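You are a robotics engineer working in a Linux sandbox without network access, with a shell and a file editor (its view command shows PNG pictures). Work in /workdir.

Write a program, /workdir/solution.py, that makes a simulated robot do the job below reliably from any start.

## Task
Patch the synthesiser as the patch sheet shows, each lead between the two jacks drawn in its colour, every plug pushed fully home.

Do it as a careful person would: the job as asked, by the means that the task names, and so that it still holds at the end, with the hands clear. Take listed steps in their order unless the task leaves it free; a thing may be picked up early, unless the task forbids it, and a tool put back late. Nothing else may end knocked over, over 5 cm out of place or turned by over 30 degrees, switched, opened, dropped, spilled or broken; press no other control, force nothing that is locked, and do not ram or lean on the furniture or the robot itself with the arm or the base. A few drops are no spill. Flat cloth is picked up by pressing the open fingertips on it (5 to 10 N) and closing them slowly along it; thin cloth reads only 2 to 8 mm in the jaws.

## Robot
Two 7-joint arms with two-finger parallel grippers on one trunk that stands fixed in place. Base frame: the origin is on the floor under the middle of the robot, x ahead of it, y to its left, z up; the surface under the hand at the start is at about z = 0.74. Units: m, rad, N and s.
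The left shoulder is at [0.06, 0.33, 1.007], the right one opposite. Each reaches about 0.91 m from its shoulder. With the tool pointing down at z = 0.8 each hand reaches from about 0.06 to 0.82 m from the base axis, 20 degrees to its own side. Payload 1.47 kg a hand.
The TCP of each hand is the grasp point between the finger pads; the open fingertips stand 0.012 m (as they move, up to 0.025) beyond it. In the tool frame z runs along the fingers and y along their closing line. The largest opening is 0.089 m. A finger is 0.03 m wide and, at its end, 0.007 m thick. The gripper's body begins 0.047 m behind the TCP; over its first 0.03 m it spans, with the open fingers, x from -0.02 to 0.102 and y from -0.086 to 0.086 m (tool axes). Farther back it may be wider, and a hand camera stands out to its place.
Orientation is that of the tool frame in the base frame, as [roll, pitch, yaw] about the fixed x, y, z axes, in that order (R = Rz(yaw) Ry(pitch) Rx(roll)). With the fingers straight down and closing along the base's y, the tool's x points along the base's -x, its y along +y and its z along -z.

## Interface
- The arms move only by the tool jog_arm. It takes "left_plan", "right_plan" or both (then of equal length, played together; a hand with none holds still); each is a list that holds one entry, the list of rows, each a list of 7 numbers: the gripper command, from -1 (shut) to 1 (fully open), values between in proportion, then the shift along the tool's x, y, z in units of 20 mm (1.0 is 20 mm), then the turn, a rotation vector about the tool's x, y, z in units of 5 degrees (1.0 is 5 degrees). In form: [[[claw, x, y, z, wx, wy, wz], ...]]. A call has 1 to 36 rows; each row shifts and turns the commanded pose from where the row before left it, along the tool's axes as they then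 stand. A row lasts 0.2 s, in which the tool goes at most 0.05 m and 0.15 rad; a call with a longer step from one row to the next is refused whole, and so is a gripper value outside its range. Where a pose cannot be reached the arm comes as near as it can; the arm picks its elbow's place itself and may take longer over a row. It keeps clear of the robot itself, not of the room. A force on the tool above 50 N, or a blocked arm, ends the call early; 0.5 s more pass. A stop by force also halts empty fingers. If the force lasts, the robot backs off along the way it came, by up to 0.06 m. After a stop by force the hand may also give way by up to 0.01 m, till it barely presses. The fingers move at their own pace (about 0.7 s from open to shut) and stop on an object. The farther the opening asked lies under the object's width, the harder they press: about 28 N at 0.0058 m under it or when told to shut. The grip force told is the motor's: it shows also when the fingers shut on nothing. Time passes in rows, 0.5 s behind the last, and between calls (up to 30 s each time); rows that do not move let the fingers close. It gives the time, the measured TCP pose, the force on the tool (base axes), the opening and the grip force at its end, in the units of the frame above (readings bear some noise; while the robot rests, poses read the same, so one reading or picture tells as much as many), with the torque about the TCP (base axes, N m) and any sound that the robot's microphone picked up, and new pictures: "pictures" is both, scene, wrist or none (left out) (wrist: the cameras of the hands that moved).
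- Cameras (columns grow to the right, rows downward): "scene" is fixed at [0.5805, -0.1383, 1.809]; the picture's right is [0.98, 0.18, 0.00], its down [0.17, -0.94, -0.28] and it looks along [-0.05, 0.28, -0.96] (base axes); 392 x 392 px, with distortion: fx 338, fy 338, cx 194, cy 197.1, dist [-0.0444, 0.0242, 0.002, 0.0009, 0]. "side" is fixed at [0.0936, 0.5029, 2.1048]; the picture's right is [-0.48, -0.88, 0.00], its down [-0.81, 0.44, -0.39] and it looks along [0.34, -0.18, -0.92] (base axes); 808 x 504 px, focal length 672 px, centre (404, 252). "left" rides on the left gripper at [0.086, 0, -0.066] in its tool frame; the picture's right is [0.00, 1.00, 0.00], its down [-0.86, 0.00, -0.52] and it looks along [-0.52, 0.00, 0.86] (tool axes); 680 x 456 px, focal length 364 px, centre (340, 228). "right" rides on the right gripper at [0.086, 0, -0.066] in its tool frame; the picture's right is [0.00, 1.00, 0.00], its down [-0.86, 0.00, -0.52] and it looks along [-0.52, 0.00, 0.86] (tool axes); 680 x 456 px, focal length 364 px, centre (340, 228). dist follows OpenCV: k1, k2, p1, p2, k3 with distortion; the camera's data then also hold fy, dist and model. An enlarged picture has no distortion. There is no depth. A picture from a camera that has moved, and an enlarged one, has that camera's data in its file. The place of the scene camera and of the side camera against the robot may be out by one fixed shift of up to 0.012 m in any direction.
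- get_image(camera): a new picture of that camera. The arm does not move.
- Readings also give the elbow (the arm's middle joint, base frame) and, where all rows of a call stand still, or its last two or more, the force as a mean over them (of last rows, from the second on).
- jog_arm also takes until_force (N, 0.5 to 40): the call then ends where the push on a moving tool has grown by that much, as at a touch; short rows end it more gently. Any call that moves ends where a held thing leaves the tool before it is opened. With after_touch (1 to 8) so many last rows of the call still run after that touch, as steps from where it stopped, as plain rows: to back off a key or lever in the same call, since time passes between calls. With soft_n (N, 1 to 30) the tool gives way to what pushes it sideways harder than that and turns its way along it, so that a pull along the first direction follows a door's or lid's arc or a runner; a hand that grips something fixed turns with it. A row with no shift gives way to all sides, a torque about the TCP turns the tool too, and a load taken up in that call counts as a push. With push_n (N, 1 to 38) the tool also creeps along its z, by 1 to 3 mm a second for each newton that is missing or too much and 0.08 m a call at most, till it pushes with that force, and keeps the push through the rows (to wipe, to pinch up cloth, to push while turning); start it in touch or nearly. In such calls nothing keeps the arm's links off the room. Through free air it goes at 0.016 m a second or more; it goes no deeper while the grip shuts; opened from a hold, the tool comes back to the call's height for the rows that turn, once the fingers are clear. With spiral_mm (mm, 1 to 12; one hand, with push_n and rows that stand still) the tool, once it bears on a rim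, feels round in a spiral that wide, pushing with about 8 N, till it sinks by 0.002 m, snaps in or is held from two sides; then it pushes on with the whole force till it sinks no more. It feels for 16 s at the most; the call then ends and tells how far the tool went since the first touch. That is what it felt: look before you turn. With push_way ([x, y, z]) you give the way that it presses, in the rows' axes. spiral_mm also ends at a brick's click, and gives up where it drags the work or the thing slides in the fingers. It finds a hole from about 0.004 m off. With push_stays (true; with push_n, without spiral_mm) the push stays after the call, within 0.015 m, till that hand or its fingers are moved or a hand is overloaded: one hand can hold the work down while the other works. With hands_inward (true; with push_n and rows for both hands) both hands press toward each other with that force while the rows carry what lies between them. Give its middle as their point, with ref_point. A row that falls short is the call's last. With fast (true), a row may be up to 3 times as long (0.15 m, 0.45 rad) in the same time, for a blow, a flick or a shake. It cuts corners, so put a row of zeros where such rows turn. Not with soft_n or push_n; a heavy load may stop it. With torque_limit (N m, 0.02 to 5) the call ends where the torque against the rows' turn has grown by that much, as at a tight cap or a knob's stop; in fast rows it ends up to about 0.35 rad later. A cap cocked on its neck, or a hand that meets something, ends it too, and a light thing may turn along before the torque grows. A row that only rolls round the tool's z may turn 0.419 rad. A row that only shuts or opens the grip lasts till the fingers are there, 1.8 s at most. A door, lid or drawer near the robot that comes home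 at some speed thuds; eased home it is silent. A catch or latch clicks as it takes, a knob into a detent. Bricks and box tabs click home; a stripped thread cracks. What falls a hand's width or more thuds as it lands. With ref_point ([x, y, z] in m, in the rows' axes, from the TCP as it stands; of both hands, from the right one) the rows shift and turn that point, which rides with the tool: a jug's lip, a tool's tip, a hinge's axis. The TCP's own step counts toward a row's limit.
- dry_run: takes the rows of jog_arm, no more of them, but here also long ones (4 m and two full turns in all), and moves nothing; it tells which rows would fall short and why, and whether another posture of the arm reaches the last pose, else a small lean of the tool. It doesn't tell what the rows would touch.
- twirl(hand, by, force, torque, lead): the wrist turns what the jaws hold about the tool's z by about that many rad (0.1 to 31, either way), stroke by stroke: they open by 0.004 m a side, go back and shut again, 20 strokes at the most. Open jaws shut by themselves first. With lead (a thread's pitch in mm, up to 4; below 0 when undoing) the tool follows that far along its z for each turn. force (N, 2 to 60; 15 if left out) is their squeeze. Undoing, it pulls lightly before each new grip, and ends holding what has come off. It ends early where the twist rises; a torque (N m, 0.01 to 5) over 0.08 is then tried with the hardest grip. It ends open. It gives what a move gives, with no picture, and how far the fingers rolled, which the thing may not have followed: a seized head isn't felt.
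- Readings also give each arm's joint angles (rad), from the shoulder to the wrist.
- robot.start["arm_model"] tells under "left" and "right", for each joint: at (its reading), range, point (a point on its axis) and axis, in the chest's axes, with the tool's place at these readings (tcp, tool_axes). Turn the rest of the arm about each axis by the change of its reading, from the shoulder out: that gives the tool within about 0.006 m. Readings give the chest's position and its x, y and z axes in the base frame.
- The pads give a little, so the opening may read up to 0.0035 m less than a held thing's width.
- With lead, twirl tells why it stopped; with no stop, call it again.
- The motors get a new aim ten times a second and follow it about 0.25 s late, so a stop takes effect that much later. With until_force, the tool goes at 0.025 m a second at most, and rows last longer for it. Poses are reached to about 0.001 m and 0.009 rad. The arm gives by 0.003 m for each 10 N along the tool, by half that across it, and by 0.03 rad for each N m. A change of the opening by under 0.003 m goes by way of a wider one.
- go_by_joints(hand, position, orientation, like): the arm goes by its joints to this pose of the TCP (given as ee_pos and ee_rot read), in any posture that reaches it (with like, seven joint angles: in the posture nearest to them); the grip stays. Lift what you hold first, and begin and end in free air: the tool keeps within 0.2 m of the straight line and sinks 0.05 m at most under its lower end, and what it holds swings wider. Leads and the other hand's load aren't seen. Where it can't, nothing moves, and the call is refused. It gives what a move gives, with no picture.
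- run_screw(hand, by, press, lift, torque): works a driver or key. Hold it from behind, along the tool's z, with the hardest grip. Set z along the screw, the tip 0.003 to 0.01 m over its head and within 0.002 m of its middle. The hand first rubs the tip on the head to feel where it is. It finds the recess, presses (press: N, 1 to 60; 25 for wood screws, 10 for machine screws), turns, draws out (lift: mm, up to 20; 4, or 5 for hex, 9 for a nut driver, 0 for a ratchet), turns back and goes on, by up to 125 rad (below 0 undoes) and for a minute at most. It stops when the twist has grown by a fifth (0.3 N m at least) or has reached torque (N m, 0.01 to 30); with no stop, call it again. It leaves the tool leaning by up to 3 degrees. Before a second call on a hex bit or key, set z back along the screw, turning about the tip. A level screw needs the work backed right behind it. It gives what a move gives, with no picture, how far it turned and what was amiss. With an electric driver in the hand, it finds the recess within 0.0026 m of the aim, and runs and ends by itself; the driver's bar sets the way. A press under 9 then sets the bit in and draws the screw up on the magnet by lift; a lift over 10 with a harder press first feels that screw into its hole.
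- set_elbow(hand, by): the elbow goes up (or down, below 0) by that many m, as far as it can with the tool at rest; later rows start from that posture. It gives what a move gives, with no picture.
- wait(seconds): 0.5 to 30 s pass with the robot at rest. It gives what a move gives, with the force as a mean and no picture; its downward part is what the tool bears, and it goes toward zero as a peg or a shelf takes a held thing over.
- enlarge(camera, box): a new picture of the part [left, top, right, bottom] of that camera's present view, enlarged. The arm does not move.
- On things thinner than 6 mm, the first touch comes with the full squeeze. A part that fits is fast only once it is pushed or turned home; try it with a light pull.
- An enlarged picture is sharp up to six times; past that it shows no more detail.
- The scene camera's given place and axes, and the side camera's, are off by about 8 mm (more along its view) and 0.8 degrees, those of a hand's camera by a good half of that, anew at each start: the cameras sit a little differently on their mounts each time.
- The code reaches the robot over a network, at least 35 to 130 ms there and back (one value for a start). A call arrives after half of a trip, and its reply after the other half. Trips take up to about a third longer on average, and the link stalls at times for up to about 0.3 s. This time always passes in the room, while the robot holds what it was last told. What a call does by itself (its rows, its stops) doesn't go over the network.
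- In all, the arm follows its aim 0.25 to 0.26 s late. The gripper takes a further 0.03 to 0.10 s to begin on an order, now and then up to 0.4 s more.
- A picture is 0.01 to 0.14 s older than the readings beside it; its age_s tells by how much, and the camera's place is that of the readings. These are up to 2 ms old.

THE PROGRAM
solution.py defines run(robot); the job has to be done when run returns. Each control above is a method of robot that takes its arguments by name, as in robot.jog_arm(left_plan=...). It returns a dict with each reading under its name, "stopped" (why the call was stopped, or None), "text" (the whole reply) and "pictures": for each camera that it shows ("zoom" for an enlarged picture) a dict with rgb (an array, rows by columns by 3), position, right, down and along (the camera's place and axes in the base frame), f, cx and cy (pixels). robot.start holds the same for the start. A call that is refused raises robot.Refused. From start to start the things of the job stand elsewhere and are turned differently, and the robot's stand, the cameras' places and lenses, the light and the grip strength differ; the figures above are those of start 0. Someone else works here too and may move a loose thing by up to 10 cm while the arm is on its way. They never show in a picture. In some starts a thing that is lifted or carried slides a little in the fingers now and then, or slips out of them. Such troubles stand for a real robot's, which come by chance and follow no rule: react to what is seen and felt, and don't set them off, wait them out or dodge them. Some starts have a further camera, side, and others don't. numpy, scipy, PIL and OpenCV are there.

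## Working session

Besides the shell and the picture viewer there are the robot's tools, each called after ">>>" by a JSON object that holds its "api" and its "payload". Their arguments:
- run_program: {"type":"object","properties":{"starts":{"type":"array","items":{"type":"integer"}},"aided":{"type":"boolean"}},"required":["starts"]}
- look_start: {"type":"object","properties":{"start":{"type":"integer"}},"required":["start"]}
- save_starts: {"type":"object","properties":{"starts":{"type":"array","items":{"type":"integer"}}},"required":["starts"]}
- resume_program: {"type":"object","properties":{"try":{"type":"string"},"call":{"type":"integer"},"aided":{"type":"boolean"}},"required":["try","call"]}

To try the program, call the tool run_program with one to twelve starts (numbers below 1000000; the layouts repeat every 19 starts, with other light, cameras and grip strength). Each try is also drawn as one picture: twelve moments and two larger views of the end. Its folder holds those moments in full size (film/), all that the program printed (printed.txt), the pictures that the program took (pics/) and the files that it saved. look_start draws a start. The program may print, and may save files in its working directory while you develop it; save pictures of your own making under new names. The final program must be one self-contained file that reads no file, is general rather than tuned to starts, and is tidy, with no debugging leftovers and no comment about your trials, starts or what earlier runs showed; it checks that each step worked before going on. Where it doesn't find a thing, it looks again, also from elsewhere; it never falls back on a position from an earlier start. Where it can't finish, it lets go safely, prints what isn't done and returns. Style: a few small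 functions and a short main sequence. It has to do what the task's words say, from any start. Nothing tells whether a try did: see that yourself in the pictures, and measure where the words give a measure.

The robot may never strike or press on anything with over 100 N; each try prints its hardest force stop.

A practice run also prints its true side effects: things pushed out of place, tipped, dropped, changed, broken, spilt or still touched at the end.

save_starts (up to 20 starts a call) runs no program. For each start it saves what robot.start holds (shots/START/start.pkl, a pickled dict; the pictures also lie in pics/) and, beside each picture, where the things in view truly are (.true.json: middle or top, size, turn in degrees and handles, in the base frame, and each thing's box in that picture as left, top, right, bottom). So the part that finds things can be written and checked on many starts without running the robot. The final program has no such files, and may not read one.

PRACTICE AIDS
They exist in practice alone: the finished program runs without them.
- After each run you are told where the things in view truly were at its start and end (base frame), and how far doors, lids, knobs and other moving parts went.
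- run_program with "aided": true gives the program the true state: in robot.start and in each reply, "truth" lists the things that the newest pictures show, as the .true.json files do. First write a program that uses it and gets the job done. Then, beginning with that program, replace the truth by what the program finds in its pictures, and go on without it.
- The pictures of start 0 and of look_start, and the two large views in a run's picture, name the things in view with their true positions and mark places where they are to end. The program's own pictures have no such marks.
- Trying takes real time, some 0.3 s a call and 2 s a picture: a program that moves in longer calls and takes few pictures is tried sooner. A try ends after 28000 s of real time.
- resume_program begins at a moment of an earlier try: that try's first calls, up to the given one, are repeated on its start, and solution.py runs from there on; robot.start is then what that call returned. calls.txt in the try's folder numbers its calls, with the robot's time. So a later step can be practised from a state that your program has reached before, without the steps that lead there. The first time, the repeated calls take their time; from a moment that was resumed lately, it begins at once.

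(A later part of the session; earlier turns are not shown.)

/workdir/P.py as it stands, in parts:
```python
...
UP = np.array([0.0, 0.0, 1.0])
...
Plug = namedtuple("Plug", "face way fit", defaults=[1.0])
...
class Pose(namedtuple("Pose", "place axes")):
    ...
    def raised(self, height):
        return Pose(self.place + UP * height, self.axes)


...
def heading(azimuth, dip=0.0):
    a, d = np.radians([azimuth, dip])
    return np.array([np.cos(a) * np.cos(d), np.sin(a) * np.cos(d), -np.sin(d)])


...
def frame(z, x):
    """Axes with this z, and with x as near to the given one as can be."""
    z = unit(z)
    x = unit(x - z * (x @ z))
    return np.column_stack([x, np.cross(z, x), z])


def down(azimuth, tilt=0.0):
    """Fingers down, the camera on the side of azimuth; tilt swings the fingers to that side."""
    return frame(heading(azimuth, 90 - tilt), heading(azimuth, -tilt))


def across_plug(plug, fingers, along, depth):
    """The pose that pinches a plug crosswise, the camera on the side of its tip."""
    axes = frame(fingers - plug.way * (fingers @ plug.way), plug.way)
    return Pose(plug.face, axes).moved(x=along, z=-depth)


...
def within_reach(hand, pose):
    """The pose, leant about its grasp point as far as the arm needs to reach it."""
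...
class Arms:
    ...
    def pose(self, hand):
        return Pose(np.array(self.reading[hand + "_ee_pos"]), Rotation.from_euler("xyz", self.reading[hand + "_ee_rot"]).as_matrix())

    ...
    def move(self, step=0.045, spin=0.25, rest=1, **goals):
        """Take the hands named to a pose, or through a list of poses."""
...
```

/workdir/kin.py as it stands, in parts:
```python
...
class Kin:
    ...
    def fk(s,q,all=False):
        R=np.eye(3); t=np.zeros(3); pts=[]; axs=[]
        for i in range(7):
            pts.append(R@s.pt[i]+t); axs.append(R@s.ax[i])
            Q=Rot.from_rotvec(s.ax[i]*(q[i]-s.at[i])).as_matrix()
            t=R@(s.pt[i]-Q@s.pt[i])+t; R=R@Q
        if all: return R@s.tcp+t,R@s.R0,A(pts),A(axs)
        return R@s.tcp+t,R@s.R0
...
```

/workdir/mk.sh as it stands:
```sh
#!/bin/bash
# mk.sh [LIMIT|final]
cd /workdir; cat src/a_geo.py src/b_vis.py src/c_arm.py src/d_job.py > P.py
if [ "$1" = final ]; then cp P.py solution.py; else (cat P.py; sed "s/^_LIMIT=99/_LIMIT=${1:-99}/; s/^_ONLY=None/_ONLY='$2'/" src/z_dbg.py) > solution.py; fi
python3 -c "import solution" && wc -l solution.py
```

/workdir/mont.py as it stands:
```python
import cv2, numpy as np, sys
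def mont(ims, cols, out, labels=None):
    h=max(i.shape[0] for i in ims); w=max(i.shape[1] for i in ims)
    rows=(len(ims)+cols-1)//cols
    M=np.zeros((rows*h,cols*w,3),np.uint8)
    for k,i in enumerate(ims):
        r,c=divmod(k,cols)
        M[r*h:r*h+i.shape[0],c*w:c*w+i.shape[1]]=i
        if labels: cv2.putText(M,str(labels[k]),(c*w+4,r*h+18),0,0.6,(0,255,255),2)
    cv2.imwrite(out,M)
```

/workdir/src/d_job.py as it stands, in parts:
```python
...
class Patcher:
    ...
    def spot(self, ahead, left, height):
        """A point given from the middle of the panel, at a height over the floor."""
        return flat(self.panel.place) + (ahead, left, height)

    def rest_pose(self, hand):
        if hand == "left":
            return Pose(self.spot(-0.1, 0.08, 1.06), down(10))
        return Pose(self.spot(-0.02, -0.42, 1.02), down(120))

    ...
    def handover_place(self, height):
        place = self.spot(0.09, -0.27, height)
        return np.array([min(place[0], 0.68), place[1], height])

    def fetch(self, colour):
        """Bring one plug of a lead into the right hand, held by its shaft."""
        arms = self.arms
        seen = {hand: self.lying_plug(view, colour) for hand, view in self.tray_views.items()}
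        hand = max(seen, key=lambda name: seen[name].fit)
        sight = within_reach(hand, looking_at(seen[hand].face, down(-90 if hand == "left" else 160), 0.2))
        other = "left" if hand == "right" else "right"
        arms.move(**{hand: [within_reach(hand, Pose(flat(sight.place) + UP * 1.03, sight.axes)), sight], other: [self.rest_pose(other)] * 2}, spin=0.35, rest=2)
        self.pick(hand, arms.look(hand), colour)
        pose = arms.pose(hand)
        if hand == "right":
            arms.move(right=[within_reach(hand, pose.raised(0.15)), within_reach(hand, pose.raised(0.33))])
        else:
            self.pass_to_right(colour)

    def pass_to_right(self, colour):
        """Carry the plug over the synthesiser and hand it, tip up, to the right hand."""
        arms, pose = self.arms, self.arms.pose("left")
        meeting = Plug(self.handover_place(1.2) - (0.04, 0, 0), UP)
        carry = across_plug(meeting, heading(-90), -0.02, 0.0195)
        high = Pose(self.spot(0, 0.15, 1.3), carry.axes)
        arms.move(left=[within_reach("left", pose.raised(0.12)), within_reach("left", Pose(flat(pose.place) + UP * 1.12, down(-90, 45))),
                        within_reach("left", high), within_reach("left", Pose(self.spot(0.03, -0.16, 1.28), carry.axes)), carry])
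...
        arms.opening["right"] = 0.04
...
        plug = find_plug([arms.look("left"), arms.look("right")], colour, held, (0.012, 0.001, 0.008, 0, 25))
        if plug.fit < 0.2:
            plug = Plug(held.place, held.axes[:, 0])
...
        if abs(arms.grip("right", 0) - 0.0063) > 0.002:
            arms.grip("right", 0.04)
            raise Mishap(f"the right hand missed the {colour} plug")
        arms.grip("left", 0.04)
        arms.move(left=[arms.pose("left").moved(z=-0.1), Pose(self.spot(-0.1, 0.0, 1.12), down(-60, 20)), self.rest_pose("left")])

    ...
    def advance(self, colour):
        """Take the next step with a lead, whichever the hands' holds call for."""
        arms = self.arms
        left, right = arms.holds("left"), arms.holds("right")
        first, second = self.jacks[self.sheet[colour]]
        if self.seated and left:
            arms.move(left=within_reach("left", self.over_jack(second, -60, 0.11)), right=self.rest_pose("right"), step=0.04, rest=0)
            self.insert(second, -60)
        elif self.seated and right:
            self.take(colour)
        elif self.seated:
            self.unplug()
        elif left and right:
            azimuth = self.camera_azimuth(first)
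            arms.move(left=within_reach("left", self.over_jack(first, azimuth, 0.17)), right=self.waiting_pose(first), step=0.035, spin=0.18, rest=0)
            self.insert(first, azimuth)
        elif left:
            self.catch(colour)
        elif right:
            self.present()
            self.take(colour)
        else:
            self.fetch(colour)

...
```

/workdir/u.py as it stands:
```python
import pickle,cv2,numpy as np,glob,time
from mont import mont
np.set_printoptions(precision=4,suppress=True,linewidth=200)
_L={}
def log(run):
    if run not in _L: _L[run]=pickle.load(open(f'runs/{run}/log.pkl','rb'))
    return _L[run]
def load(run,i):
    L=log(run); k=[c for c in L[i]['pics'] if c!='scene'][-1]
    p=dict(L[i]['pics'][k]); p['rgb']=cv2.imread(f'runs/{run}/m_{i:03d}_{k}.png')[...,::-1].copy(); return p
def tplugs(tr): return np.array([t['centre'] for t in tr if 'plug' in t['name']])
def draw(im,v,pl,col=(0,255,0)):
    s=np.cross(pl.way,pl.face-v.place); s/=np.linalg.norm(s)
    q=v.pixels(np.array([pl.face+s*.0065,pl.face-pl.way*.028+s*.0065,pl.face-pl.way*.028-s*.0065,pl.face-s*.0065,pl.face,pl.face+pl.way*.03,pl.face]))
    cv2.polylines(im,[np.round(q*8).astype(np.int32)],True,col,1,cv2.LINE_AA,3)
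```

>>> {"api": "run_program", "payload": {"starts": [0,16], "aided": true}}

```text
start 0: the program ran to its end; ended at 61 s after 38 calls; force stops 0; side effects: patch purple a is still touched; patch purple b is still touched; picture: runs/008_start0/film.png
truly, at the start (base frame, m): synthesiser cable middle [0.718, -0.103, 0.751]; synthesiser cable plug middle [0.617, -0.086, 0.754], turned -90.0 degrees; synthesiser cable plug middle [0.618, -0.12, 0.754], turned -90.0 degrees; synthesiser cable middle [0.6, 0.552, 0.751]; synthesiser cable plug middle [0.584, 0.451, 0.754], turned 0.0 degrees; synthesiser cable plug middle [0.618, 0.451, 0.754], turned 0.0 degrees; synthesiser cable middle [0.719, -0.241, 0.751]; synthesiser cable plug middle [0.618, -0.224, 0.754], turned -90.0 degrees; synthesiser cable plug middle [0.619, -0.258, 0.754], turned -90.0 degrees; synthesiser cable middle [0.462, 0.55, 0.751]; synthesiser cable plug middle [0.446, 0.45, 0.754], turned 0.0 degrees; synthesiser cable plug middle [0.48, 0.45, 0.754], turned 0.0 degrees; synthesiser cable middle [0.669, 0.552, 0.751]; synthesiser cable plug middle [0.653, 0.451, 0.754], turned 0.0 degrees; synthesiser cable plug middle [0.687, 0.452, 0.754], turned 0.0 degrees; synthesiser cable middle [0.719, -0.172, 0.751]
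truly, at the end (base frame, m): synthesiser cable middle [0.718, -0.103, 0.751]; synthesiser cable plug middle [0.617, -0.086, 0.754], turned -90.0 degrees; synthesiser cable plug middle [0.618, -0.12, 0.754], turned -90.0 degrees; synthesiser cable middle [0.591, -0.064, 1.079]; synthesiser cable plug middle [0.598, -0.056, 1.246], turned 88.0 degrees; synthesiser cable plug middle [0.6, -0.049, 0.912], turned -99.0 degrees; synthesiser cable middle [0.719, -0.241, 0.751]; synthesiser cable middle [0.462, 0.55, 0.751]; synthesiser cable plug middle [0.446, 0.45, 0.754], turned 1.0 degrees; synthesiser cable plug middle [0.48, 0.45, 0.754], turned 0.0 degrees; synthesiser cable middle [0.669, 0.552, 0.751]; synthesiser cable plug middle [0.653, 0.451, 0.754], turned 1.0 degrees; synthesiser cable plug middle [0.687, 0.452, 0.754], turned 0.0 degrees; synthesiser cable middle [0.719, -0.172, 0.751]; synthesiser cable plug middle [0.618, -0.155, 0.754], turned -90.0 degrees; synthesiser cable middle [0.531, 0.551, 0.751]
ERR AttributeError("'NoneType' object has no attribute 'way'")
leads 0 mishaps 1

start 16: the program ran to its end; ended at 58 s after 38 calls; force stops 0; side effects: patch purple a is still touched; patch purple b is still touched; picture: runs/008_start16/film.png
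truly, at the start (base frame, m): synthesiser cable middle [0.818, -0.201, 0.751]; synthesiser cable plug middle [0.717, -0.184, 0.754], turned -90.0 degrees; synthesiser cable plug middle [0.717, -0.217, 0.754], turned -90.0 degrees; synthesiser cable middle [0.704, 0.453, 0.751]; synthesiser cable plug middle [0.69, 0.352, 0.754], turned 2.0 degrees; synthesiser cable plug middle [0.724, 0.353, 0.754], turned 2.0 degrees; synthesiser cable middle [0.818, -0.339, 0.751]; synthesiser cable plug middle [0.717, -0.322, 0.754], turned -90.0 degrees; synthesiser cable plug middle [0.717, -0.355, 0.754], turned -90.0 degrees; synthesiser cable middle [0.566, 0.449, 0.751]; synthesiser cable plug middle [0.552, 0.348, 0.754], turned 2.0 degrees; synthesiser cable plug middle [0.586, 0.349, 0.754], turned 2.0 degrees; synthesiser cable middle [0.773, 0.455, 0.751]; synthesiser cable plug middle [0.759, 0.354, 0.754], turned 2.0 degrees; synthesiser cable plug middle [0.793, 0.355, 0.754], turned 2.0 degrees; synthesiser cable middle [0.818, -0.27, 0.751]
truly, at the end (base frame, m): synthesiser cable middle [0.818, -0.201, 0.751]; synthesiser cable plug middle [0.717, -0.184, 0.754], turned -90.0 degrees; synthesiser cable plug middle [0.717, -0.217, 0.754], turned -90.0 degrees; synthesiser cable middle [0.648, -0.175, 1.084]; synthesiser cable plug middle [0.668, -0.169, 1.25], turned 91.0 degrees; synthesiser cable plug middle [0.627, -0.158, 0.918], turned -93.0 degrees; synthesiser cable middle [0.818, -0.339, 0.751]; synthesiser cable plug middle [0.717, -0.322, 0.754], turned -90.0 degrees; synthesiser cable plug middle [0.717, -0.355, 0.754], turned -90.0 degrees; synthesiser cable middle [0.566, 0.449, 0.751]; synthesiser cable plug middle [0.552, 0.348, 0.754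], turned 2.0 degrees; synthesiser cable plug middle [0.586, 0.349, 0.755], turned 2.0 degrees; synthesiser cable middle [0.773, 0.455, 0.751]; synthesiser cable plug middle [0.759, 0.354, 0.755], turned 2.0 degrees; synthesiser cable plug middle [0.793, 0.355, 0.755], turned 2.0 degrees; synthesiser cable middle [0.818, -0.27, 0.751]
ERR AttributeError("'NoneType' object has no attribute 'way'")
leads 0 mishaps 1
```

```bash
cd /workdir && python3 lg.py 008_start0 28 -q; python3 lg.py 008_start16 28 -q; ls runs/008_start0 | grep m_0[3-9]
```

```text
28 lead note ('purple',)
29 fetch.lying_plug PLUG purple fit 0.53 (0.618,0.446,0.754) way (0.01,-1.00,0.00) truth-est (-0.3,-0.3,-0.5)
30 fetch.lying_plug PLUG purple fit 0.00 (0.793,-0.315,0.754) way (-1.00,0.06,0.00)
31 fetch.move t=35 r4 L(0.620,0.457,0.874) w29.6 q(0.0,1.7,-0.0,1.0,-1.8) R(0.499,-0.205,1.020) w29.5 q(0.4,2.0,0.0,1.2,-1.8)
33 pick.choose_plug.lying_plug PLUG purple fit 0.51 (0.583,0.446,0.754) way (0.01,-1.00,0.00) truth-est (0.7,-0.1,-0.5)
34 pick.choose_plug.lying_plug PLUG purple fit 0.44 (0.617,0.446,0.754) way (0.01,-1.00,0.00) truth-est (0.6,-0.1,-0.5)
35 fetch.pick.move t=40 r2 L(0.583,0.466,0.835) w29.6 q(0.0,1.9,0.0,0.8,-1.8)
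37 fetch.pick PLUG purple fit 0.48 (0.584,0.447,0.755) way (0.01,-1.00,0.00) truth-est (0.5,-1.0,-0.9)
38 fetch.pick.move t=44 r2 L(0.581,0.467,0.782) w29.6 q(0.0,2.0,-0.0,0.7,-1.8)
39 fetch.pick.feel t=46 r3 L(0.582,0.468,0.773) w29.6 q(0.0,2.0,-0.0,0.7,-1.8) TOUCH
40 fetch.pick.move t=46 r2 L(0.583,0.468,0.774) w29.6 q(0.0,1.9,-0.0,0.7,-1.8)
41 fetch.pick.grip t=47 r2 L(0.583,0.468,0.774) w12.9 q(0.0,1.9,-0.0,0.7,-1.8)
42 fetch.pass_to_right.move t=50 r5 L(0.582,0.459,1.076) w12.9 q(0.1,1.3,0.5,1.8,-2.0) the left forearm leant on something, up to 30 N | stops so far: 1 | stopped in row 10 (left hand): the arm was blocked; the commanded pose is now the measured one
43 fetch.pass_to_right.move MISHAP ('amovewasstopped:stoppedinrow10(lefthand):thearmwasblocked;thecommandedposeisnowthemeasuredone',)
44 catch.move t=54 r8 L(0.577,-0.056,1.233) w12.9 q(1.3,1.9,0.7,0.3,0.4) R(0.535,-0.145,0.929) w69.9 q(0.2,2.1,1.4,1.6,0.6) the left forearm leant on something, up to 7 N | stops so far: 1
46 catch PLUG purple fit 0.64 (0.591,-0.027,0.915) way (0.13,0.36,-0.93) truth-est (-6.4,-15.9,-7.5)
47 catch.move t=57 r5 R(0.592,-0.076,0.890) w69.9 q(0.3,1.8,1.5,1.4,0.6) stops so far: 1
49 catch PLUG purple fit 0.68 (0.599,-0.031,0.912) way (0.11,0.24,-0.97) truth-est (-2.9,-3.5,-5.2)
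50 catch.move t=59 r3 R(0.602,-0.035,0.891) w69.9 q(0.4,1.7,1.5,1.5,0.4) stops so far: 1
51 catch.grip t=61 r2 R(0.603,-0.035,0.891) w6.5 q(0.4,1.7,1.5,1.5,0.4) stops so far: 1
52  ERR AttributeError: 'NoneType' object has no attribute 'way'
28 lead note ('purple',)
29 fetch.lying_plug PLUG purple fit 0.61 (0.725,0.348,0.754) way (0.03,-1.00,0.00) truth-est (-0.3,0.2,-0.5)
30 fetch.lying_plug PLUG purple fit 0.00 (0.896,-0.403,0.754) way (-0.32,-0.95,0.00)
31 fetch.move t=33 r4 L(0.722,0.359,0.873) w29.6 q(-0.1,1.2,0.1,1.2,-1.7) R(0.603,-0.320,1.020) w30.2 q(-0.1,1.6,0.0,1.3,-2.1)
33 pick.choose_plug.lying_plug PLUG purple fit 0.59 (0.690,0.347,0.754) way (0.03,-1.00,0.00) truth-est (-0.1,0.2,-0.5)
34 pick.choose_plug.lying_plug PLUG purple fit 0.53 (0.724,0.348,0.754) way (0.03,-1.00,0.00) truth-est (0.1,0.2,-0.5)
35 fetch.pick.move t=38 r2 L(0.690,0.368,0.835) w29.6 q(-0.1,1.5,0.1,1.0,-1.7)
37 fetch.pick PLUG purple fit 0.60 (0.690,0.348,0.752) way (0.03,-1.00,0.00) truth-est (0.2,-0.8,1.8)
38 fetch.pick.move t=41 r2 L(0.689,0.366,0.780) w29.6 q(-0.1,1.5,0.1,0.9,-1.7)
39 fetch.pick.feel t=43 r3 L(0.690,0.368,0.773) w30.0 q(-0.1,1.5,0.1,0.9,-1.7) TOUCH
40 fetch.pick.move t=44 r1 L(0.690,0.368,0.774) w29.4 q(-0.1,1.5,0.1,0.9,-1.7)
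41 fetch.pick.grip t=45 r1 L(0.690,0.368,0.774) w12.8 q(-0.1,1.5,0.1,0.9,-1.7)
42 fetch.pass_to_right.move t=47 r3 L(0.692,0.362,1.005) w12.8 q(-0.0,1.2,0.4,1.4,-1.8) the left forearm leant on something, up to 42 N | stops so far: 1 | stopped in row 8 (left hand): the arm was blocked (forearm on something outside); the commanded pose is now the measured one
43 fetch.pass_to_right.move MISHAP ('amovewasstopped:stoppedinrow8(lefthand):thearmwasblocked(forearmonsomethingoutside);thecommandedposeisnowthemeasuredone',)
44 catch.move t=51 r7 L(0.646,-0.169,1.238) w12.8 q(-0.1,1.1,-1.4,0.9,1.5) R(0.606,-0.261,0.930) w70.5 q(-0.1,1.6,1.4,1.9,0.7) the left forearm leant on something, up to 26 N | stops so far: 1
46 catch PLUG purple fit 0.63 (0.649,-0.162,0.911) way (-0.05,-0.22,-0.97) truth-est (8.5,-3.1,0.1)
47 catch.move t=54 r4 R(0.648,-0.212,0.890) w70.5 q(-0.1,1.5,1.4,1.8,0.7) stops so far: 1
49 catch PLUG purple fit 0.71 (0.626,-0.159,0.915) way (-0.11,0.12,-0.99) truth-est (-1.2,-0.5,-1.7)
50 catch.move t=56 r4 R(0.624,-0.163,0.891) w70.5 q(-0.0,1.6,1.5,1.8,0.7) stops so far: 1
51 catch.grip t=58 r2 R(0.624,-0.163,0.891) w5.9 q(-0.0,1.6,1.5,1.8,0.7) stops so far: 1
52  ERR AttributeError: 'NoneType' object has no attribute 'way'
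m_032_left.png
m_036_left.png
m_045_right.png
m_048_right.png
m_053_left.png
m_054_right.png
m_055_zoom.png
```

```bash
cd /workdir && python3 - <<'E'
s=open('src/d_job.py').read()
a=s.index("        pose = arms.pose(hand)\n        if hand == \"right\":"); b=s.index('        held = Pose(arms.pose("left").moved')
s=s[:a]+'''        pose = arms.pose(hand)
        lift = [within_reach(hand, pose.raised(0.12)), within_reach(hand, pose.raised(0.33))]
        if hand == "left":
            self.grasp = None
            lift[1] = Pose(lift[1].place, frame(heading(0, 45), heading(-90)))
            lift += [Pose(self.spot(0.04, 0.2, 1.32), down(-10, 90)), Pose(self.spot(0.04, -0.2, 1.32), down(-70, 90))]
        arms.move(**{hand: lift})

    def pass_to_right(self, colour):
        """Hand the plug that the left hand has picked up to the right hand, tip up."""
        arms = self.arms
        meeting = Plug(self.handover_place(1.24) - (0.04, 0, 0), UP)
        arms.opening["right"] = 0.04
        arms.move(left=across_plug(meeting, heading(-90), -0.02, 0.0195), right=across_plug(meeting, heading(90), 0.021, 0.08), rest=2)
'''+s[b:]
s=s.replace('''        arms.opening["right"] = 0.04
        arms.move(right=across_plug(Plug(held.place, UP), heading(90), 0.021, 0.08), spin=0.35, rest=2)
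''','')
s=s.replace('''        elif left and right:
''','''        elif left and not self.grasp:
            self.pass_to_right(colour)
        elif left and right:
''')
s=s.replace('Pose(self.spot(-0.1, 0.0, 1.12), down(-60, 20)), self.rest_pose("left")])','Pose(self.spot(-0.1, -0.12, 1.26), down(-10, 60))])')
open('src/d_job.py','w').write(s)
E
./mk.sh 9 purple,blue; sed -n '/def fetch/,/def take/p' src/d_job.py
```

```text
788 solution.py
    def fetch(self, colour):
        """Bring one plug of a lead into the right hand, held by its shaft."""
        arms = self.arms
        seen = {hand: self.lying_plug(view, colour) for hand, view in self.tray_views.items()}
        hand = max(seen, key=lambda name: seen[name].fit)
        sight = within_reach(hand, looking_at(seen[hand].face, down(-90 if hand == "left" else 160), 0.2))
        other = "left" if hand == "right" else "right"
        arms.move(**{hand: [within_reach(hand, Pose(flat(sight.place) + UP * 1.03, sight.axes)), sight], other: [self.rest_pose(other)] * 2}, spin=0.35, rest=2)
        self.pick(hand, arms.look(hand), colour)
        pose = arms.pose(hand)
        lift = [within_reach(hand, pose.raised(0.12)), within_reach(hand, pose.raised(0.33))]
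        if hand == "left":
            self.grasp = None
            lift[1] = Pose(lift[1].place, frame(heading(0, 45), heading(-90)))
            lift += [Pose(self.spot(0.04, 0.2, 1.32), down(-10, 90)), Pose(self.spot(0.04, -0.2, 1.32), down(-70, 90))]
        arms.move(**{hand: lift})

    def pass_to_right(self, colour):
        """Hand the plug that the left hand has picked up to the right hand, tip up."""
        arms = self.arms
        meeting = Plug(self.handover_place(1.24) - (0.04, 0, 0), UP)
        arms.opening["right"] = 0.04
        arms.move(left=across_plug(meeting, heading(-90), -0.02, 0.0195), right=across_plug(meeting, heading(90), 0.021, 0.08), rest=2)
        held = Pose(arms.pose("left").moved(x=0.02, z=0.0195).place, arms.pose("left").axes)
        plug = find_plug([arms.look("left"), arms.look("right")], colour, held, (0.012, 0.001, 0.008, 0, 25))
        if plug.fit < 0.2:
            plug = Plug(held.place, held.axes[:, 0])
        arms.move(right=across_plug(plug, -held.axes[:, 2], 0.021, 0.014), step=0.02)
        if abs(arms.grip("right", 0) - 0.0063) > 0.002:
            arms.grip("right", 0.04)
            raise Mishap(f"the right hand missed the {colour} plug")
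        arms.grip("left", 0.04)
        arms.move(left=[arms.pose("left").moved(z=-0.1), Pose(self.spot(-0.1, -0.12, 1.26), down(-10, 60))])

    def take(self, colour):
```

>>> {"api": "run_program", "payload": {"starts": [0,16], "aided": true}}

```text
start 0: the program ran to its end; ended at 222 s after 123 calls; force stops 0; side effects: none; picture: runs/009_start0/film.png
truly, at the start (base frame, m): synthesiser cable middle [0.718, -0.103, 0.751]; synthesiser cable plug middle [0.617, -0.086, 0.754], turned -90.0 degrees; synthesiser cable plug middle [0.618, -0.12, 0.754], turned -90.0 degrees; synthesiser cable middle [0.6, 0.552, 0.751]; synthesiser cable plug middle [0.584, 0.451, 0.754], turned 0.0 degrees; synthesiser cable plug middle [0.618, 0.451, 0.754], turned 0.0 degrees; synthesiser cable middle [0.719, -0.241, 0.751]; synthesiser cable plug middle [0.618, -0.224, 0.754], turned -90.0 degrees; synthesiser cable plug middle [0.619, -0.258, 0.754], turned -90.0 degrees; synthesiser cable middle [0.462, 0.55, 0.751]; synthesiser cable plug middle [0.446, 0.45, 0.754], turned 0.0 degrees; synthesiser cable plug middle [0.48, 0.45, 0.754], turned 0.0 degrees; synthesiser cable middle [0.669, 0.552, 0.751]; synthesiser cable plug middle [0.653, 0.451, 0.754], turned 0.0 degrees; synthesiser cable plug middle [0.687, 0.452, 0.754], turned 0.0 degrees; synthesiser cable middle [0.719, -0.172, 0.751]
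truly, at the end (base frame, m): synthesiser cable middle [0.718, -0.103, 0.751]; synthesiser cable plug middle [0.617, -0.086, 0.754], turned -90.0 degrees; synthesiser cable plug middle [0.618, -0.12, 0.754], turned -90.0 degrees; synthesiser cable middle [0.518, 0.289, 0.891]; synthesiser cable plug middle [0.521, 0.238, 0.795], turned -55.0 degrees; synthesiser cable middle [0.719, -0.241, 0.751]; synthesiser cable plug middle [0.618, -0.224, 0.754], turned -90.0 degrees; synthesiser cable plug middle [0.619, -0.258, 0.754], turned -90.0 degrees; synthesiser cable middle [0.462, 0.55, 0.751]; synthesiser cable plug middle [0.446, 0.45, 0.754], turned 0.0 degrees; synthesiser cable plug middle [0.48, 0.45, 0.755], turned 0.0 degrees; synthesiser cable middle [0.527, 0.191, 0.89]; synthesiser cable plug middle [0.483, 0.241, 0.795], turned -67.0 degrees; synthesiser cable plug middle [0.552, 0.136, 0.795], turned -56.0 degrees; synthesiser cable middle [0.719, -0.172, 0.751]; synthesiser cable plug middle [0.618, -0.155, 0.754], turned -90.0 degrees
leads 2 mishaps 0

start 16: the program ran to its end; ended at 91 s after 56 calls; force stops 0; side effects: patch purple a is still touched; patch purple b is still touched; patch purple is still touched; picture: runs/009_start16/film.png
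truly, at the start (base frame, m): synthesiser cable middle [0.818, -0.201, 0.751]; synthesiser cable plug middle [0.717, -0.184, 0.754], turned -90.0 degrees; synthesiser cable plug middle [0.717, -0.217, 0.754], turned -90.0 degrees; synthesiser cable middle [0.704, 0.453, 0.751]; synthesiser cable plug middle [0.69, 0.352, 0.754], turned 2.0 degrees; synthesiser cable plug middle [0.724, 0.353, 0.754], turned 2.0 degrees; synthesiser cable middle [0.818, -0.339, 0.751]; synthesiser cable plug middle [0.717, -0.322, 0.754], turned -90.0 degrees; synthesiser cable plug middle [0.717, -0.355, 0.754], turned -90.0 degrees; synthesiser cable middle [0.566, 0.449, 0.751]; synthesiser cable plug middle [0.552, 0.348, 0.754], turned 2.0 degrees; synthesiser cable plug middle [0.586, 0.349, 0.754], turned 2.0 degrees; synthesiser cable middle [0.773, 0.455, 0.751]; synthesiser cable plug middle [0.759, 0.354, 0.754], turned 2.0 degrees; synthesiser cable plug middle [0.793, 0.355, 0.754], turned 2.0 degrees; synthesiser cable middle [0.818, -0.27, 0.751]
truly, at the end (base frame, m): synthesiser cable middle [0.818, -0.201, 0.751]; synthesiser cable plug middle [0.717, -0.184, 0.754], turned -90.0 degrees; synthesiser cable plug middle [0.717, -0.217, 0.754], turned -90.0 degrees; synthesiser cable middle [0.562, 0.145, 1.013]; synthesiser cable plug middle [0.578, 0.22, 0.934], turned -69.0 degrees; synthesiser cable plug middle [0.496, 0.079, 0.921], turned -136.0 degrees; synthesiser cable middle [0.818, -0.339, 0.751]; synthesiser cable plug middle [0.717, -0.322, 0.754], turned -90.0 degrees; synthesiser cable plug middle [0.717, -0.355, 0.754], turned -90.0 degrees; synthesiser cable middle [0.566, 0.449, 0.751]; synthesiser cable plug middle [0.552, 0.348, 0.754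], turned 2.0 degrees; synthesiser cable plug middle [0.586, 0.349, 0.754], turned 2.0 degrees; synthesiser cable middle [0.773, 0.455, 0.751]; synthesiser cable plug middle [0.759, 0.354, 0.754], turned 2.0 degrees; synthesiser cable plug middle [0.793, 0.355, 0.754], turned 2.0 degrees; synthesiser cable middle [0.818, -0.27, 0.751]
ERR Mishap('a move was stopped: stopped in row 5 (left hand): the arm was blocked (forearm on something outside); the commanded pose is now the measured one')
leads 0 mishaps 3
```

```bash
cd /workdir; python3 lg.py 009_start0 42 125 -q | cut -c1-190; python3 lg.py 009_start16 42 -q | cut -c1-220
```

```text
42 fetch.move t=53 r8 L(0.563,0.010,1.319) w13.0 q(-0.1,1.8,1.7,0.9,-1.7)
43 pass_to_right.move t=55 r4 L(0.569,-0.035,1.221) w13.0 q(-0.1,1.7,1.7,1.3,-1.9) R(0.571,-0.138,1.260) w40.0 q(0.2,1.7,1.5,1.7,-1.8)
46 pass_to_right PLUG purple fit 0.40 (0.569,-0.052,1.241) way (-0.00,0.01,1.00) truth-est (0.2,-1.9,0.0)
47 pass_to_right.move t=59 r4 R(0.567,-0.064,1.260) w40.0 q(0.3,1.7,1.5,1.5,-1.8)
48 pass_to_right.grip t=60 r2 R(0.568,-0.064,1.260) w6.0 F(2,0,1) q(0.3,1.7,1.5,1.5,-1.8)
49 pass_to_right.grip t=61 r1 L(0.569,-0.035,1.220) w40.2 q(-0.1,1.7,1.7,1.3,-1.9)
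50 pass_to_right.move t=64 r3 L(0.419,0.092,1.258) w40.2 q(0.7,2.3,0.6,0.7,-0.0)
51 present.move t=67 r3 R(0.630,-0.070,1.156) w6.0 q(0.2,1.6,1.5,1.5,-0.1)
52 take.move t=69 r3 L(0.559,-0.057,1.236) w40.2 q(1.3,1.8,0.6,0.5,0.4)
54 take PLUG purple fit 0.69 (0.610,-0.060,1.164) way (0.94,0.00,-0.34) truth-est (2.9,-0.8,-1.6)
55 take.move t=72 r3 L(0.576,-0.062,1.174) w40.2 q(1.4,1.9,0.7,0.4,0.4)
56 take.grip t=73 r2 L(0.576,-0.062,1.174) w12.7 F(-1,2,-1) q(1.4,1.9,0.7,0.4,0.4)
57 take.grip t=74 r2 R(0.630,-0.070,1.156) w34.8 q(0.2,1.6,1.5,1.5,-0.1)
58 take.move t=75 r2 R(0.631,-0.124,1.154) w34.8 q(0.2,1.6,1.5,1.6,-0.1)
59 catch.move t=77 r3 L(0.575,-0.055,1.238) w12.7 q(1.3,1.9,0.7,0.3,0.4) R(0.534,-0.147,0.931) w70.0 q(0.1,2.1,1.4,1.6,0.6)
61 catch PLUG purple fit 0.71 (0.540,-0.055,0.965) way (0.06,0.05,-1.00) truth-est (0.7,-4.3,-4.2)
62 catch.move t=79 r3 R(0.541,-0.104,0.944) w70.0 q(0.2,2.1,1.5,1.5,0.6)
64 catch PLUG purple fit 0.70 (0.538,-0.058,0.966) way (0.05,0.07,-1.00) truth-est (0.6,-4.0,-5.7)
65 catch.move t=82 r2 R(0.538,-0.064,0.942) w70.0 q(0.2,2.1,1.6,1.5,0.5)
66 catch.grip t=83 r2 R(0.538,-0.065,0.942) w5.9 q(0.2,2.1,1.6,1.5,0.5)
67 move t=86 r7 L(0.493,0.339,1.026) w12.7 q(1.2,2.0,0.6,1.4,1.5) R(0.404,0.185,0.905) w5.9 q(0.4,1.4,1.2,1.5,1.4)
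68 insert note [([0.4904,0.3409,0.7907]),[([0.0012,0.,0.0355]),([-0.0002,-0.,1.]),1.0],[115]]
69 insert.move t=88 r5 L(0.489,0.341,0.871) w12.7 q(1.5,2.3,0.8,1.0,1.4)
71 insert NUT (-0.7,0.0,0.0)
72 insert.feel t=90 r4 L(0.491,0.339,0.850) w12.7 q(1.6,2.3,0.8,1.0,1.4)
73 insert.feel t=92 r5 L(0.491,0.340,0.829) w12.7 F(-4,-1,1) q(1.7,2.3,0.8,0.9,1.4) heard: snap | TOUCH
74 insert.grip t=94 r3 L(0.491,0.340,0.829) w25.7 q(1.7,2.3,0.8,0.9,1.4)
75 insert.move t=96 r3 L(0.490,0.337,1.029) w25.7 q(1.2,2.0,0.6,1.4,1.5)
76 take.move t=100 r4 L(0.407,0.202,1.014) w39.5 q(0.8,2.0,0.5,1.7,-2.4)
78 take PLUG purple fit 0.58 (0.408,0.195,0.920) way (-0.34,-0.47,-0.82) truth-est (0.1,0.1,0.4)
79 take.move t=103 r4 L(0.420,0.212,0.947) w39.5 q(0.8,2.2,0.5,1.4,-2.5)
80 take.grip t=104 r2 L(0.420,0.212,0.947) w12.9 q(0.8,2.2,0.5,1.4,-2.5)
81 take.grip t=105 r2 R(0.403,0.185,0.905) w35.0 q(0.4,1.4,1.2,1.5,1.4)
82 take.move t=106 r2 R(0.442,0.147,0.905) w35.0 q(0.3,1.3,1.1,1.6,1.5)
83 move t=110 r8 L(0.520,0.239,0.965) w12.9 q(0.9,2.1,0.0,1.1,-0.9) R(0.501,-0.207,1.021) w35.0 q(0.3,2.0,0.0,1.2,-1.8)
84 insert note [([0.5213,0.2385,0.7907]),[([0.0019,0.,0.0342]),([0.0001,0.,1.]),1.0],[-60]]
85 insert.move t=112 r3 L(0.519,0.241,0.870) w12.9 q(0.9,2.2,-0.2,0.8,-0.7)
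87 insert NUT (-0.2,-0.5,0.0)
88 insert.feel t=113 r4 L(0.521,0.240,0.847) w12.9 F(-4,-0,1) q(0.9,2.2,-0.3,0.8,-0.6)
89 insert.feel t=115 r4 L(0.521,0.240,0.831) w12.9 F(-2,-1,-7) q(0.8,2.2,-0.3,0.8,-0.6) TOUCH
90 insert.feel t=117 r4 L(0.521,0.239,0.824) w12.9 F(-5,-0,0) q(0.8,2.2,-0.3,0.8,-0.6) heard: snap | TOUCH
91 insert.grip t=119 r4 L(0.522,0.239,0.824) w25.5 q(0.8,2.2,-0.3,0.8,-0.6)
92 insert.move t=121 r5 L(0.520,0.240,1.023) w25.5 q(0.9,1.9,0.0,1.3,-0.9)
93 lead note ('blue',)
94 fetch.lying_plug PLUG blue fit 0.63 (0.653,0.446,0.754) way (0.01,-1.00,0.00) truth-est (-0.1,-0.3,-0.5)
95 fetch.lying_plug PLUG blue fit 0.00 (0.649,-0.228,0.754) way (-0.99,-0.10,0.00)
96 fetch.move t=128 r5 L(0.651,0.458,0.874) w25.5 q(0.7,1.6,-0.5,1.1,-1.5) R(0.500,-0.207,1.021) w35.0 q(0.3,2.0,0.0,1.2,-1.8)
98 pick.choose_plug.lying_plug PLUG blue fit 0.47 (0.653,0.447,0.754) way (0.01,-1.00,0.00) truth-est (0.4,-1.0,-0.5)
99 pick.choose_plug.lying_plug PLUG blue fit 0.50 (0.687,0.447,0.754) way (0.01,-1.00,0.00) truth-est (0.3,-0.1,-0.5)
100 fetch.pick.move t=132 r4 L(0.653,0.467,0.836) w29.4 q(0.7,1.6,-0.5,1.0,-1.5)
102 fetch.pick PLUG blue fit 0.51 (0.653,0.448,0.750) way (0.01,-1.00,0.00) truth-est (0.4,-2.3,3.8)
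103 fetch.pick.move t=136 r5 L(0.654,0.468,0.777) w29.4 q(0.6,1.6,-0.6,0.9,-1.5)
104 fetch.pick.feel t=137 r3 L(0.654,0.468,0.777) w29.4 q(0.6,1.6,-0.6,0.9,-1.5) TOUCH
105 fetch.pick.move t=138 r1 L(0.655,0.469,0.777) w29.4 q(0.6,1.6,-0.6,0.9,-1.5)
106 fetch.pick.grip t=139 r1 L(0.655,0.469,0.777) w12.8 q(0.6,1.6,-0.6,0.9,-1.5)
107 fetch.move t=145 r14 L(0.560,0.015,1.325) w12.8 q(0.9,1.8,1.8,1.1,-1.7)
108 pass_to_right.move t=147 r8 L(0.569,-0.037,1.217) w12.8 q(1.0,1.7,1.5,1.1,-1.9) R(0.568,-0.136,1.262) w40.1 q(0.1,1.7,1.5,1.7,-1.8)
111 pass_to_right PLUG blue fit 0.46 (0.569,-0.058,1.240) way (-0.00,0.07,1.00) truth-est (0.1,-1.3,0.3)
112 pass_to_right.move t=150 r7 R(0.571,-0.071,1.262) w40.1 q(0.2,1.7,1.5,1.5,-1.8)
113 pass_to_right.grip t=152 r2 R(0.570,-0.070,1.262) w6.1 F(-2,1,-1) q(0.2,1.7,1.5,1.5,-1.8)
114 pass_to_right.grip t=153 r3 L(0.569,-0.037,1.218) w39.7 q(1.0,1.7,1.5,1.1,-1.9)
115 pass_to_right.move t=156 r6 L(0.420,0.096,1.261) w39.7 q(0.7,2.2,1.0,1.0,-0.3)
116 present.move t=159 r5 R(0.630,-0.071,1.151) w6.1 q(0.2,1.6,1.5,1.5,-0.1)
117 take.move t=160 r3 L(0.559,-0.060,1.229) w39.7 q(1.2,1.8,0.9,0.6,0.2)
119 take PLUG blue fit 0.75 (0.609,-0.059,1.159) way (0.94,-0.05,-0.35) truth-est (1.5,-0.5,-0.9)
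120 take.move t=164 r7 L(0.575,-0.057,1.172) w39.7 q(1.3,1.9,1.1,0.4,0.1)
121 take.grip t=165 r4 L(0.575,-0.057,1.172) w12.8 q(1.3,1.9,1.1,0.4,0.1)
122 take.grip t=166 r3 R(0.630,-0.071,1.151) w34.8 q(0.2,1.6,1.5,1.5,-0.1)
123 take.move t=167 r1 R(0.630,-0.126,1.153) w34.8 q(0.1,1.6,1.5,1.6,-0.1)
124 catch.move t=169 r3 L(0.575,-0.057,1.236) w12.8 q(1.3,1.8,1.0,0.4,0.2) R(0.535,-0.146,0.928) w70.1 q(0.1,2.1,1.4,1.6,0.6)
42 fetch.move t=51 r8 L(0.661,-0.102,1.318) w12.6 q(-0.2,1.3,1.7,0.8,-1.6)
43 pass_to_right.move t=54 r4 L(0.641,-0.152,1.221) w12.6 q(-0.2,1.2,1.7,1.2,-1.8) R(0.640,-0.253,1.261) w40.1 q(0.1,1.2,1.5,1.9,-1.7)
46 pass_to_right PLUG purple fit 0.59 (0.641,-0.174,1.243) way (0.00,0.02,1.00) truth-est (-0.3,-0.4,-0.6)
47 pass_to_right.move t=58 r5 R(0.641,-0.186,1.264) w40.1 q(0.1,1.3,1.5,1.7,-1.7)
48 pass_to_right.grip t=59 r2 R(0.641,-0.186,1.264) w6.1 q(0.1,1.3,1.5,1.7,-1.7)
49 pass_to_right.grip t=60 r1 L(0.641,-0.151,1.222) w39.8 q(-0.2,1.2,1.7,1.2,-1.8)
50 pass_to_right.move t=63 r4 L(0.525,-0.021,1.258) w39.8 q(0.8,1.9,-0.5,0.6,0.8)
51 present.move t=66 r4 R(0.701,-0.184,1.153) w6.1 q(0.1,1.2,1.4,1.7,0.1)
52 take.move t=67 r3 L(0.627,-0.173,1.232) w39.8 q(0.9,1.0,-1.7,1.3,1.4)
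54 take PLUG purple fit 0.75 (0.681,-0.172,1.160) way (0.94,-0.01,-0.34) truth-est (-0.5,-0.0,0.7)
55 take.move t=70 r4 L(0.648,-0.170,1.172) w39.8 q(0.9,1.2,-1.8,1.2,1.5)
56 take.grip t=71 r2 L(0.648,-0.170,1.172) w13.4 q(0.9,1.2,-1.8,1.2,1.5)
57 take.grip t=72 r1 R(0.701,-0.184,1.153) w35.0 q(0.1,1.2,1.4,1.7,0.1)
58 take.move t=74 r2 R(0.702,-0.240,1.155) w35.0 q(0.1,1.1,1.4,1.8,0.1)
59 catch.move t=75 r3 L(0.647,-0.172,1.235) w12.7 q(0.9,1.1,-1.9,1.2,1.5) R(0.604,-0.260,0.929) w70.0 q(-0.0,1.7,1.3,1.8,0.7)
61 catch PLUG purple fit 0.70 (0.605,-0.175,0.960) way (0.05,0.00,-1.00) truth-est (-0.5,-2.5,-1.9)
62 catch.move t=78 r3 R(0.606,-0.225,0.938) w70.0 q(-0.0,1.7,1.4,1.8,0.7)
64 catch PLUG purple fit 0.65 (0.605,-0.174,0.961) way (0.05,-0.02,-1.00) truth-est (-0.6,-3.1,-2.6)
65 catch.move t=80 r2 R(0.606,-0.184,0.939) w70.0 q(0.0,1.8,1.4,1.7,0.7)
66 catch.grip t=82 r1 R(0.606,-0.184,0.939) w5.9 q(0.0,1.8,1.4,1.7,0.7)
67 move t=86 r9 L(0.575,0.198,1.040) w12.7 q(1.3,1.7,-0.4,1.3,2.4) R(0.492,0.058,0.903) w5.9 q(0.2,1.4,1.2,1.8,1.4) the left forearm leant on something, up to 75 N | hardest press of base, trunk or arm so far: 69 N | sto
68 move MISHAP ('amovewasstopped:stoppedinrow14(lefthand):thearmwasblocked(forearmonsomethingoutside);thecommandedposeisnowthemeasuredone',)
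69 move t=88 r3 L(0.576,0.215,1.030) w12.7 q(1.1,1.7,-0.3,1.3,2.4) R(0.489,0.064,0.903) w5.9 q(0.2,1.4,1.2,1.8,1.4) the left forearm leant on something, up to 25 N | hardest press of base, trunk or arm so far: 69 N | sto
70 move MISHAP ('amovewasstopped:stoppedinrow1(lefthand):thearmwasblocked(forearmonsomethingoutside);thecommandedposeisnowthemeasuredone',)
71 move t=88 r2 L(0.576,0.221,1.026) w12.7 q(1.1,1.6,-0.3,1.4,2.4) R(0.489,0.066,0.902) w5.9 q(0.2,1.4,1.2,1.8,1.4) hardest press of base, trunk or arm so far: 69 N | stops so far: 2
72 insert note [([0.5765,0.2205,0.7894]),[([-0.0007,-0.,0.0355]),([-0.0072,0.,1.]),1.0],[115]]
73 insert.move t=91 r4 L(0.577,0.220,0.964) w12.7 q(1.0,1.8,-0.3,1.2,2.4) the left forearm leant on something, up to 57 N | hardest press of base, trunk or arm so far: 69 N | stops so far: 3 | stopped in row 5 (left hand
74 insert.move MISHAP ('amovewasstopped:stoppedinrow5(lefthand):thearmwasblocked(forearmonsomethingoutside);thecommandedposeisnowthemeasuredone',)
75  ERR <run_path>.Mishap: a move was stopped: stopped in row 5 (left hand): the arm was blocked (forearm on something outside); the commanded pose is now the measured one
```

```bash
cd /workdir && cat > el.py <<'E'
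import sys
from u import *
L=log(sys.argv[1]); h=sys.argv[2]
for i,r in enumerate(L):
    if 'opts' in r and (h+'_plan' in r['opts'] or r['opts'].get('hand')==h) and 'grip' not in r['who'] and 'feel' not in r['who'] and int(sys.argv[3])<=i<=int(sys.argv[4]):
        print(i,r['who'][-22:],np.round(r[h+'_ee_pos'],2),'el',np.round(r[h+'_elbow'],2),np.round(r[h+'_joint angles'],1))
E
python3 el.py 009_start16 left 0 80; python3 el.py 009_start0 left 42 100; cat kin.py | head -60; python3 - <<'E'
import pickle
s=pickle.load(open('/workdir/shots/0/start.pkl','rb'))
for j in s['arm_model']['left']['joints']: print(j)
E
```

```text
0 survey.find_panel.move [0.5  0.16 1.08] el [0.1  0.31 1.3 ] [ 0.3 -0.   0.   1.7  0.   1.4 -2.8]
2 survey.move [0.61 0.1  0.96] el [0.22 0.26 1.25] [ 0.4  0.4  0.   1.5 -0.   1.2 -2.1]
4 survey.move [0.62 0.21 0.92] el [0.23 0.34 1.25] [-0.1  0.4  0.   1.8  0.9  1.2 -2.1]
6 survey.move [0.62 0.1  0.96] el [0.22 0.24 1.24] [ 0.7  0.5 -0.4  1.4  0.2  1.2  0.9]
8 survey.move [0.65 0.37 0.93] el [0.24 0.35 1.25] [-0.1  0.5 -0.1  1.5  0.2  1.2 -1.8]
31 advance.fetch.move [0.72 0.36 0.87] el [0.3  0.33 1.18] [ 0.   0.8 -0.1  1.2  0.1  1.2 -1.7]
35 fetch.pick.move [0.69 0.37 0.84] el [0.28 0.33 1.2 ] [ 0.   0.7 -0.1  1.5  0.1  1.  -1.7]
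38 fetch.pick.move [0.69 0.37 0.78] el [0.3  0.32 1.18] [ 0.1  0.8 -0.1  1.5  0.1  0.9 -1.7]
40 fetch.pick.move [0.69 0.37 0.78] el [0.3  0.32 1.18] [ 0.1  0.8 -0.1  1.5  0.1  0.9 -1.7]
42 advance.fetch.move [ 0.66 -0.1   1.32] el [0.19 0.25 1.26] [ 0.6  0.4 -0.2  1.3  1.7  0.8 -1.6]
43 nce.pass_to_right.move [ 0.64 -0.15  1.22] el [0.24 0.23 1.22] [ 0.5  0.6 -0.2  1.2  1.7  1.2 -1.8]
50 nce.pass_to_right.move [ 0.52 -0.02  1.26] el [0.02 0.28 1.3 ] [-0.2 -0.3  0.8  1.9 -0.5  0.6  0.8]
52 advance.take.move [ 0.63 -0.17  1.23] el [0.23 0.2  1.21] [ 0.4  0.7  0.9  1.  -1.7  1.3  1.4]
55 advance.take.move [ 0.65 -0.17  1.17] el [0.25 0.22 1.21] [ 0.4  0.7  0.9  1.2 -1.8  1.2  1.5]
59 advance.catch.move [ 0.65 -0.17  1.24] el [0.24 0.21 1.22] [ 0.4  0.7  0.9  1.1 -1.9  1.2  1.5]
67 atch_lead.advance.move [0.57 0.2  1.04] el [0.17 0.37 1.28] [-0.8  0.3  1.3  1.7 -0.4  1.3  2.4]
69 atch_lead.advance.move [0.58 0.22 1.03] el [0.17 0.37 1.28] [-0.7  0.3  1.1  1.7 -0.3  1.3  2.4]
71 atch_lead.advance.move [0.58 0.22 1.03] el [0.18 0.37 1.28] [-0.7  0.3  1.1  1.6 -0.3  1.4  2.4]
73 advance.insert.move [0.58 0.22 0.96] el [0.19 0.37 1.27] [-0.6  0.3  1.   1.8 -0.3  1.2  2.4]
42 advance.fetch.move [0.56 0.01 1.32] el [0.08 0.33 1.31] [ 0.4 -0.1 -0.1  1.8  1.7  0.9 -1.7]
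43 nce.pass_to_right.move [ 0.57 -0.04  1.22] el [0.16 0.3  1.29] [ 0.4  0.2 -0.1  1.7  1.7  1.3 -1.9]
50 nce.pass_to_right.move [0.42 0.09 1.26] el [-0.15  0.22  1.19] [-0.3 -1.   0.7  2.3  0.6  0.7 -0. ]
52 advance.take.move [ 0.56 -0.06  1.24] el [-0.02  0.09  1.17] [-1.1 -1.   1.3  1.8  0.6  0.5  0.4]
55 advance.take.move [ 0.58 -0.06  1.17] el [-0.01  0.08  1.15] [-1.1 -1.1  1.4  1.9  0.7  0.4  0.4]
59 advance.catch.move [ 0.58 -0.05  1.24] el [-0.01  0.08  1.15] [-1.1 -1.1  1.3  1.9  0.7  0.3  0.4]
67 atch_lead.advance.move [0.49 0.34 1.03] el [0.1  0.18 1.26] [-1.5 -0.6  1.2  2.   0.6  1.4  1.5]
69 advance.insert.move [0.49 0.34 0.87] el [0.13 0.17 1.25] [-1.7 -0.6  1.5  2.3  0.8  1.   1.4]
75 advance.insert.move [0.49 0.34 1.03] el [0.09 0.18 1.26] [-1.5 -0.6  1.2  2.   0.6  1.4  1.5]
76 advance.take.move [0.41 0.2  1.01] el [0.09 0.31 1.3 ] [-0.8 -0.1  0.8  2.   0.5  1.7 -2.4]
79 advance.take.move [0.42 0.21 0.95] el [0.11 0.32 1.3 ] [-0.8 -0.   0.8  2.2  0.5  1.4 -2.5]
83 atch_lead.advance.move [0.52 0.24 0.97] el [0.11 0.32 1.3 ] [-0.7 -0.   0.9  2.1  0.   1.1 -0.9]
85 advance.insert.move [0.52 0.24 0.87] el [0.16 0.35 1.29] [-0.7  0.2  0.9  2.2 -0.2  0.8 -0.7]
92 advance.insert.move [0.52 0.24 1.02] el [0.1  0.31 1.3 ] [-0.7 -0.1  0.9  1.9  0.   1.3 -0.9]
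96 advance.fetch.move [0.65 0.46 0.87] el [0.24 0.45 1.21] [-0.8  0.7  0.7  1.6 -0.5  1.1 -1.5]
100 fetch.pick.move [0.65 0.47 0.84] el [0.25 0.46 1.2 ] [-0.8  0.7  0.7  1.6 -0.5  1.  -1.5]
import numpy as np, pickle
from scipy.spatial.transform import Rotation as Rot
from scipy.optimize import least_squares
A=np.array
class Kin:
    def __init__(s,start,h):
        m=start['arm_model'][h]; s.at=A(m['at']); s.rng=A(m['range']); s.pt=A(m['point'])+start['chest position']; s.ax=A(m['axis']); s.ax/=np.linalg.norm(s.ax,axis=1)[:,None]
        s.tcp=A(m['tcp'])+start['chest position']; s.R0=A(m['tool_axes']).T
    def fk(s,q,all=False):
        R=np.eye(3); t=np.zeros(3); pts=[]; axs=[]
        for i in range(7):
            pts.append(R@s.pt[i]+t); axs.append(R@s.ax[i])
            Q=Rot.from_rotvec(s.ax[i]*(q[i]-s.at[i])).as_matrix()
            t=R@(s.pt[i]-Q@s.pt[i])+t; R=R@Q
        if all: return R@s.tcp+t,R@s.R0,A(pts),A(axs)
        return R@s.tcp+t,R@s.R0
    def ik(s,p,R,q0,w=0.003):
        def f(q):
            a,B=s.fk(q); return np.r_[(a-p)*5,Rot.from_matrix(R@B.T).as_rotvec(),w*(q-q0)]
        r=least_squares(f,np.clip(q0,s.rng[:,0]+.06,s.rng[:,1]-.06),bounds=(s.rng[:,0]+.05,s.rng[:,1]-.05))
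        return r.x,np.linalg.norm(r.fun[:6])Traceback (most recent call last):
  File "<stdin>", line 3, in <module>
KeyError: 'joints'
```

```bash
cd /workdir && ls runs/009_start16/film; python3 -c "
import pickle,numpy as np
np.set_printoptions(precision=3,suppress=True)
s=pickle.load(open('/workdir/shots/0/start.pkl','rb'))
from kin import *
from u import *
K=Kin(s,'left'); print(K.rng.T)
for run,i in (('009_start16',67),('009_start16',73),('008_start16',42),('008_start0',42),('009_start0',96)):
    r=log(run)[i]; t,R,pts,ax=K.fk(np.array(r['left_joint angles']),True); print(run,i,t); print(pts[3:].round(3).tolist(), ax[3].round(2))
"
```

```text
00_0s.png
01_6s.png
02_14s.png
03_34s.png
04_42s.png
05_51s.png
06_58s.png
07_63s.png
08_70s.png
09_82s.png
10_88s.png
11_91s.png
[[-3.0543 -2.0246 -3.0543 -0.0524 -3.0543 -1.6581 -3.0543]
 [ 3.0543  2.0595  3.0543  3.1591  3.0543  3.1067  3.0543]]
009_start16 67 [0.5743 0.198  1.0396]
[[0.172, 0.375, 1.279], [0.492, 0.23, 1.282], [0.492, 0.23, 1.282], [0.565, 0.195, 1.189]] [ 0.4   0.86 -0.31]
009_start16 73 [0.5775 0.22   0.9639]
[[0.185, 0.37, 1.274], [0.508, 0.247, 1.211], [0.508, 0.247, 1.211], [0.577, 0.217, 1.114]] [ 0.29  0.92 -0.27]
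008_start16 42 [0.6915 0.3631 1.005 ]
[[0.257, 0.367, 1.227], [0.602, 0.433, 1.237], [0.602, 0.433, 1.237], [0.682, 0.417, 1.144]] [-0.19  0.98  0.01]
008_start0 42 [0.5813 0.459  1.0753]
[[0.204, 0.412, 1.254], [0.513, 0.574, 1.296], [0.513, 0.574, 1.296], [0.581, 0.545, 1.198]] [-0.46  0.89 -0.03]
009_start0 96 [0.6504 0.4585 0.8732]
[[0.236, 0.452, 1.213], [0.575, 0.465, 1.12], [0.575, 0.465, 1.12], [0.651, 0.459, 1.023]] [-0.15  0.9  -0.41]
```

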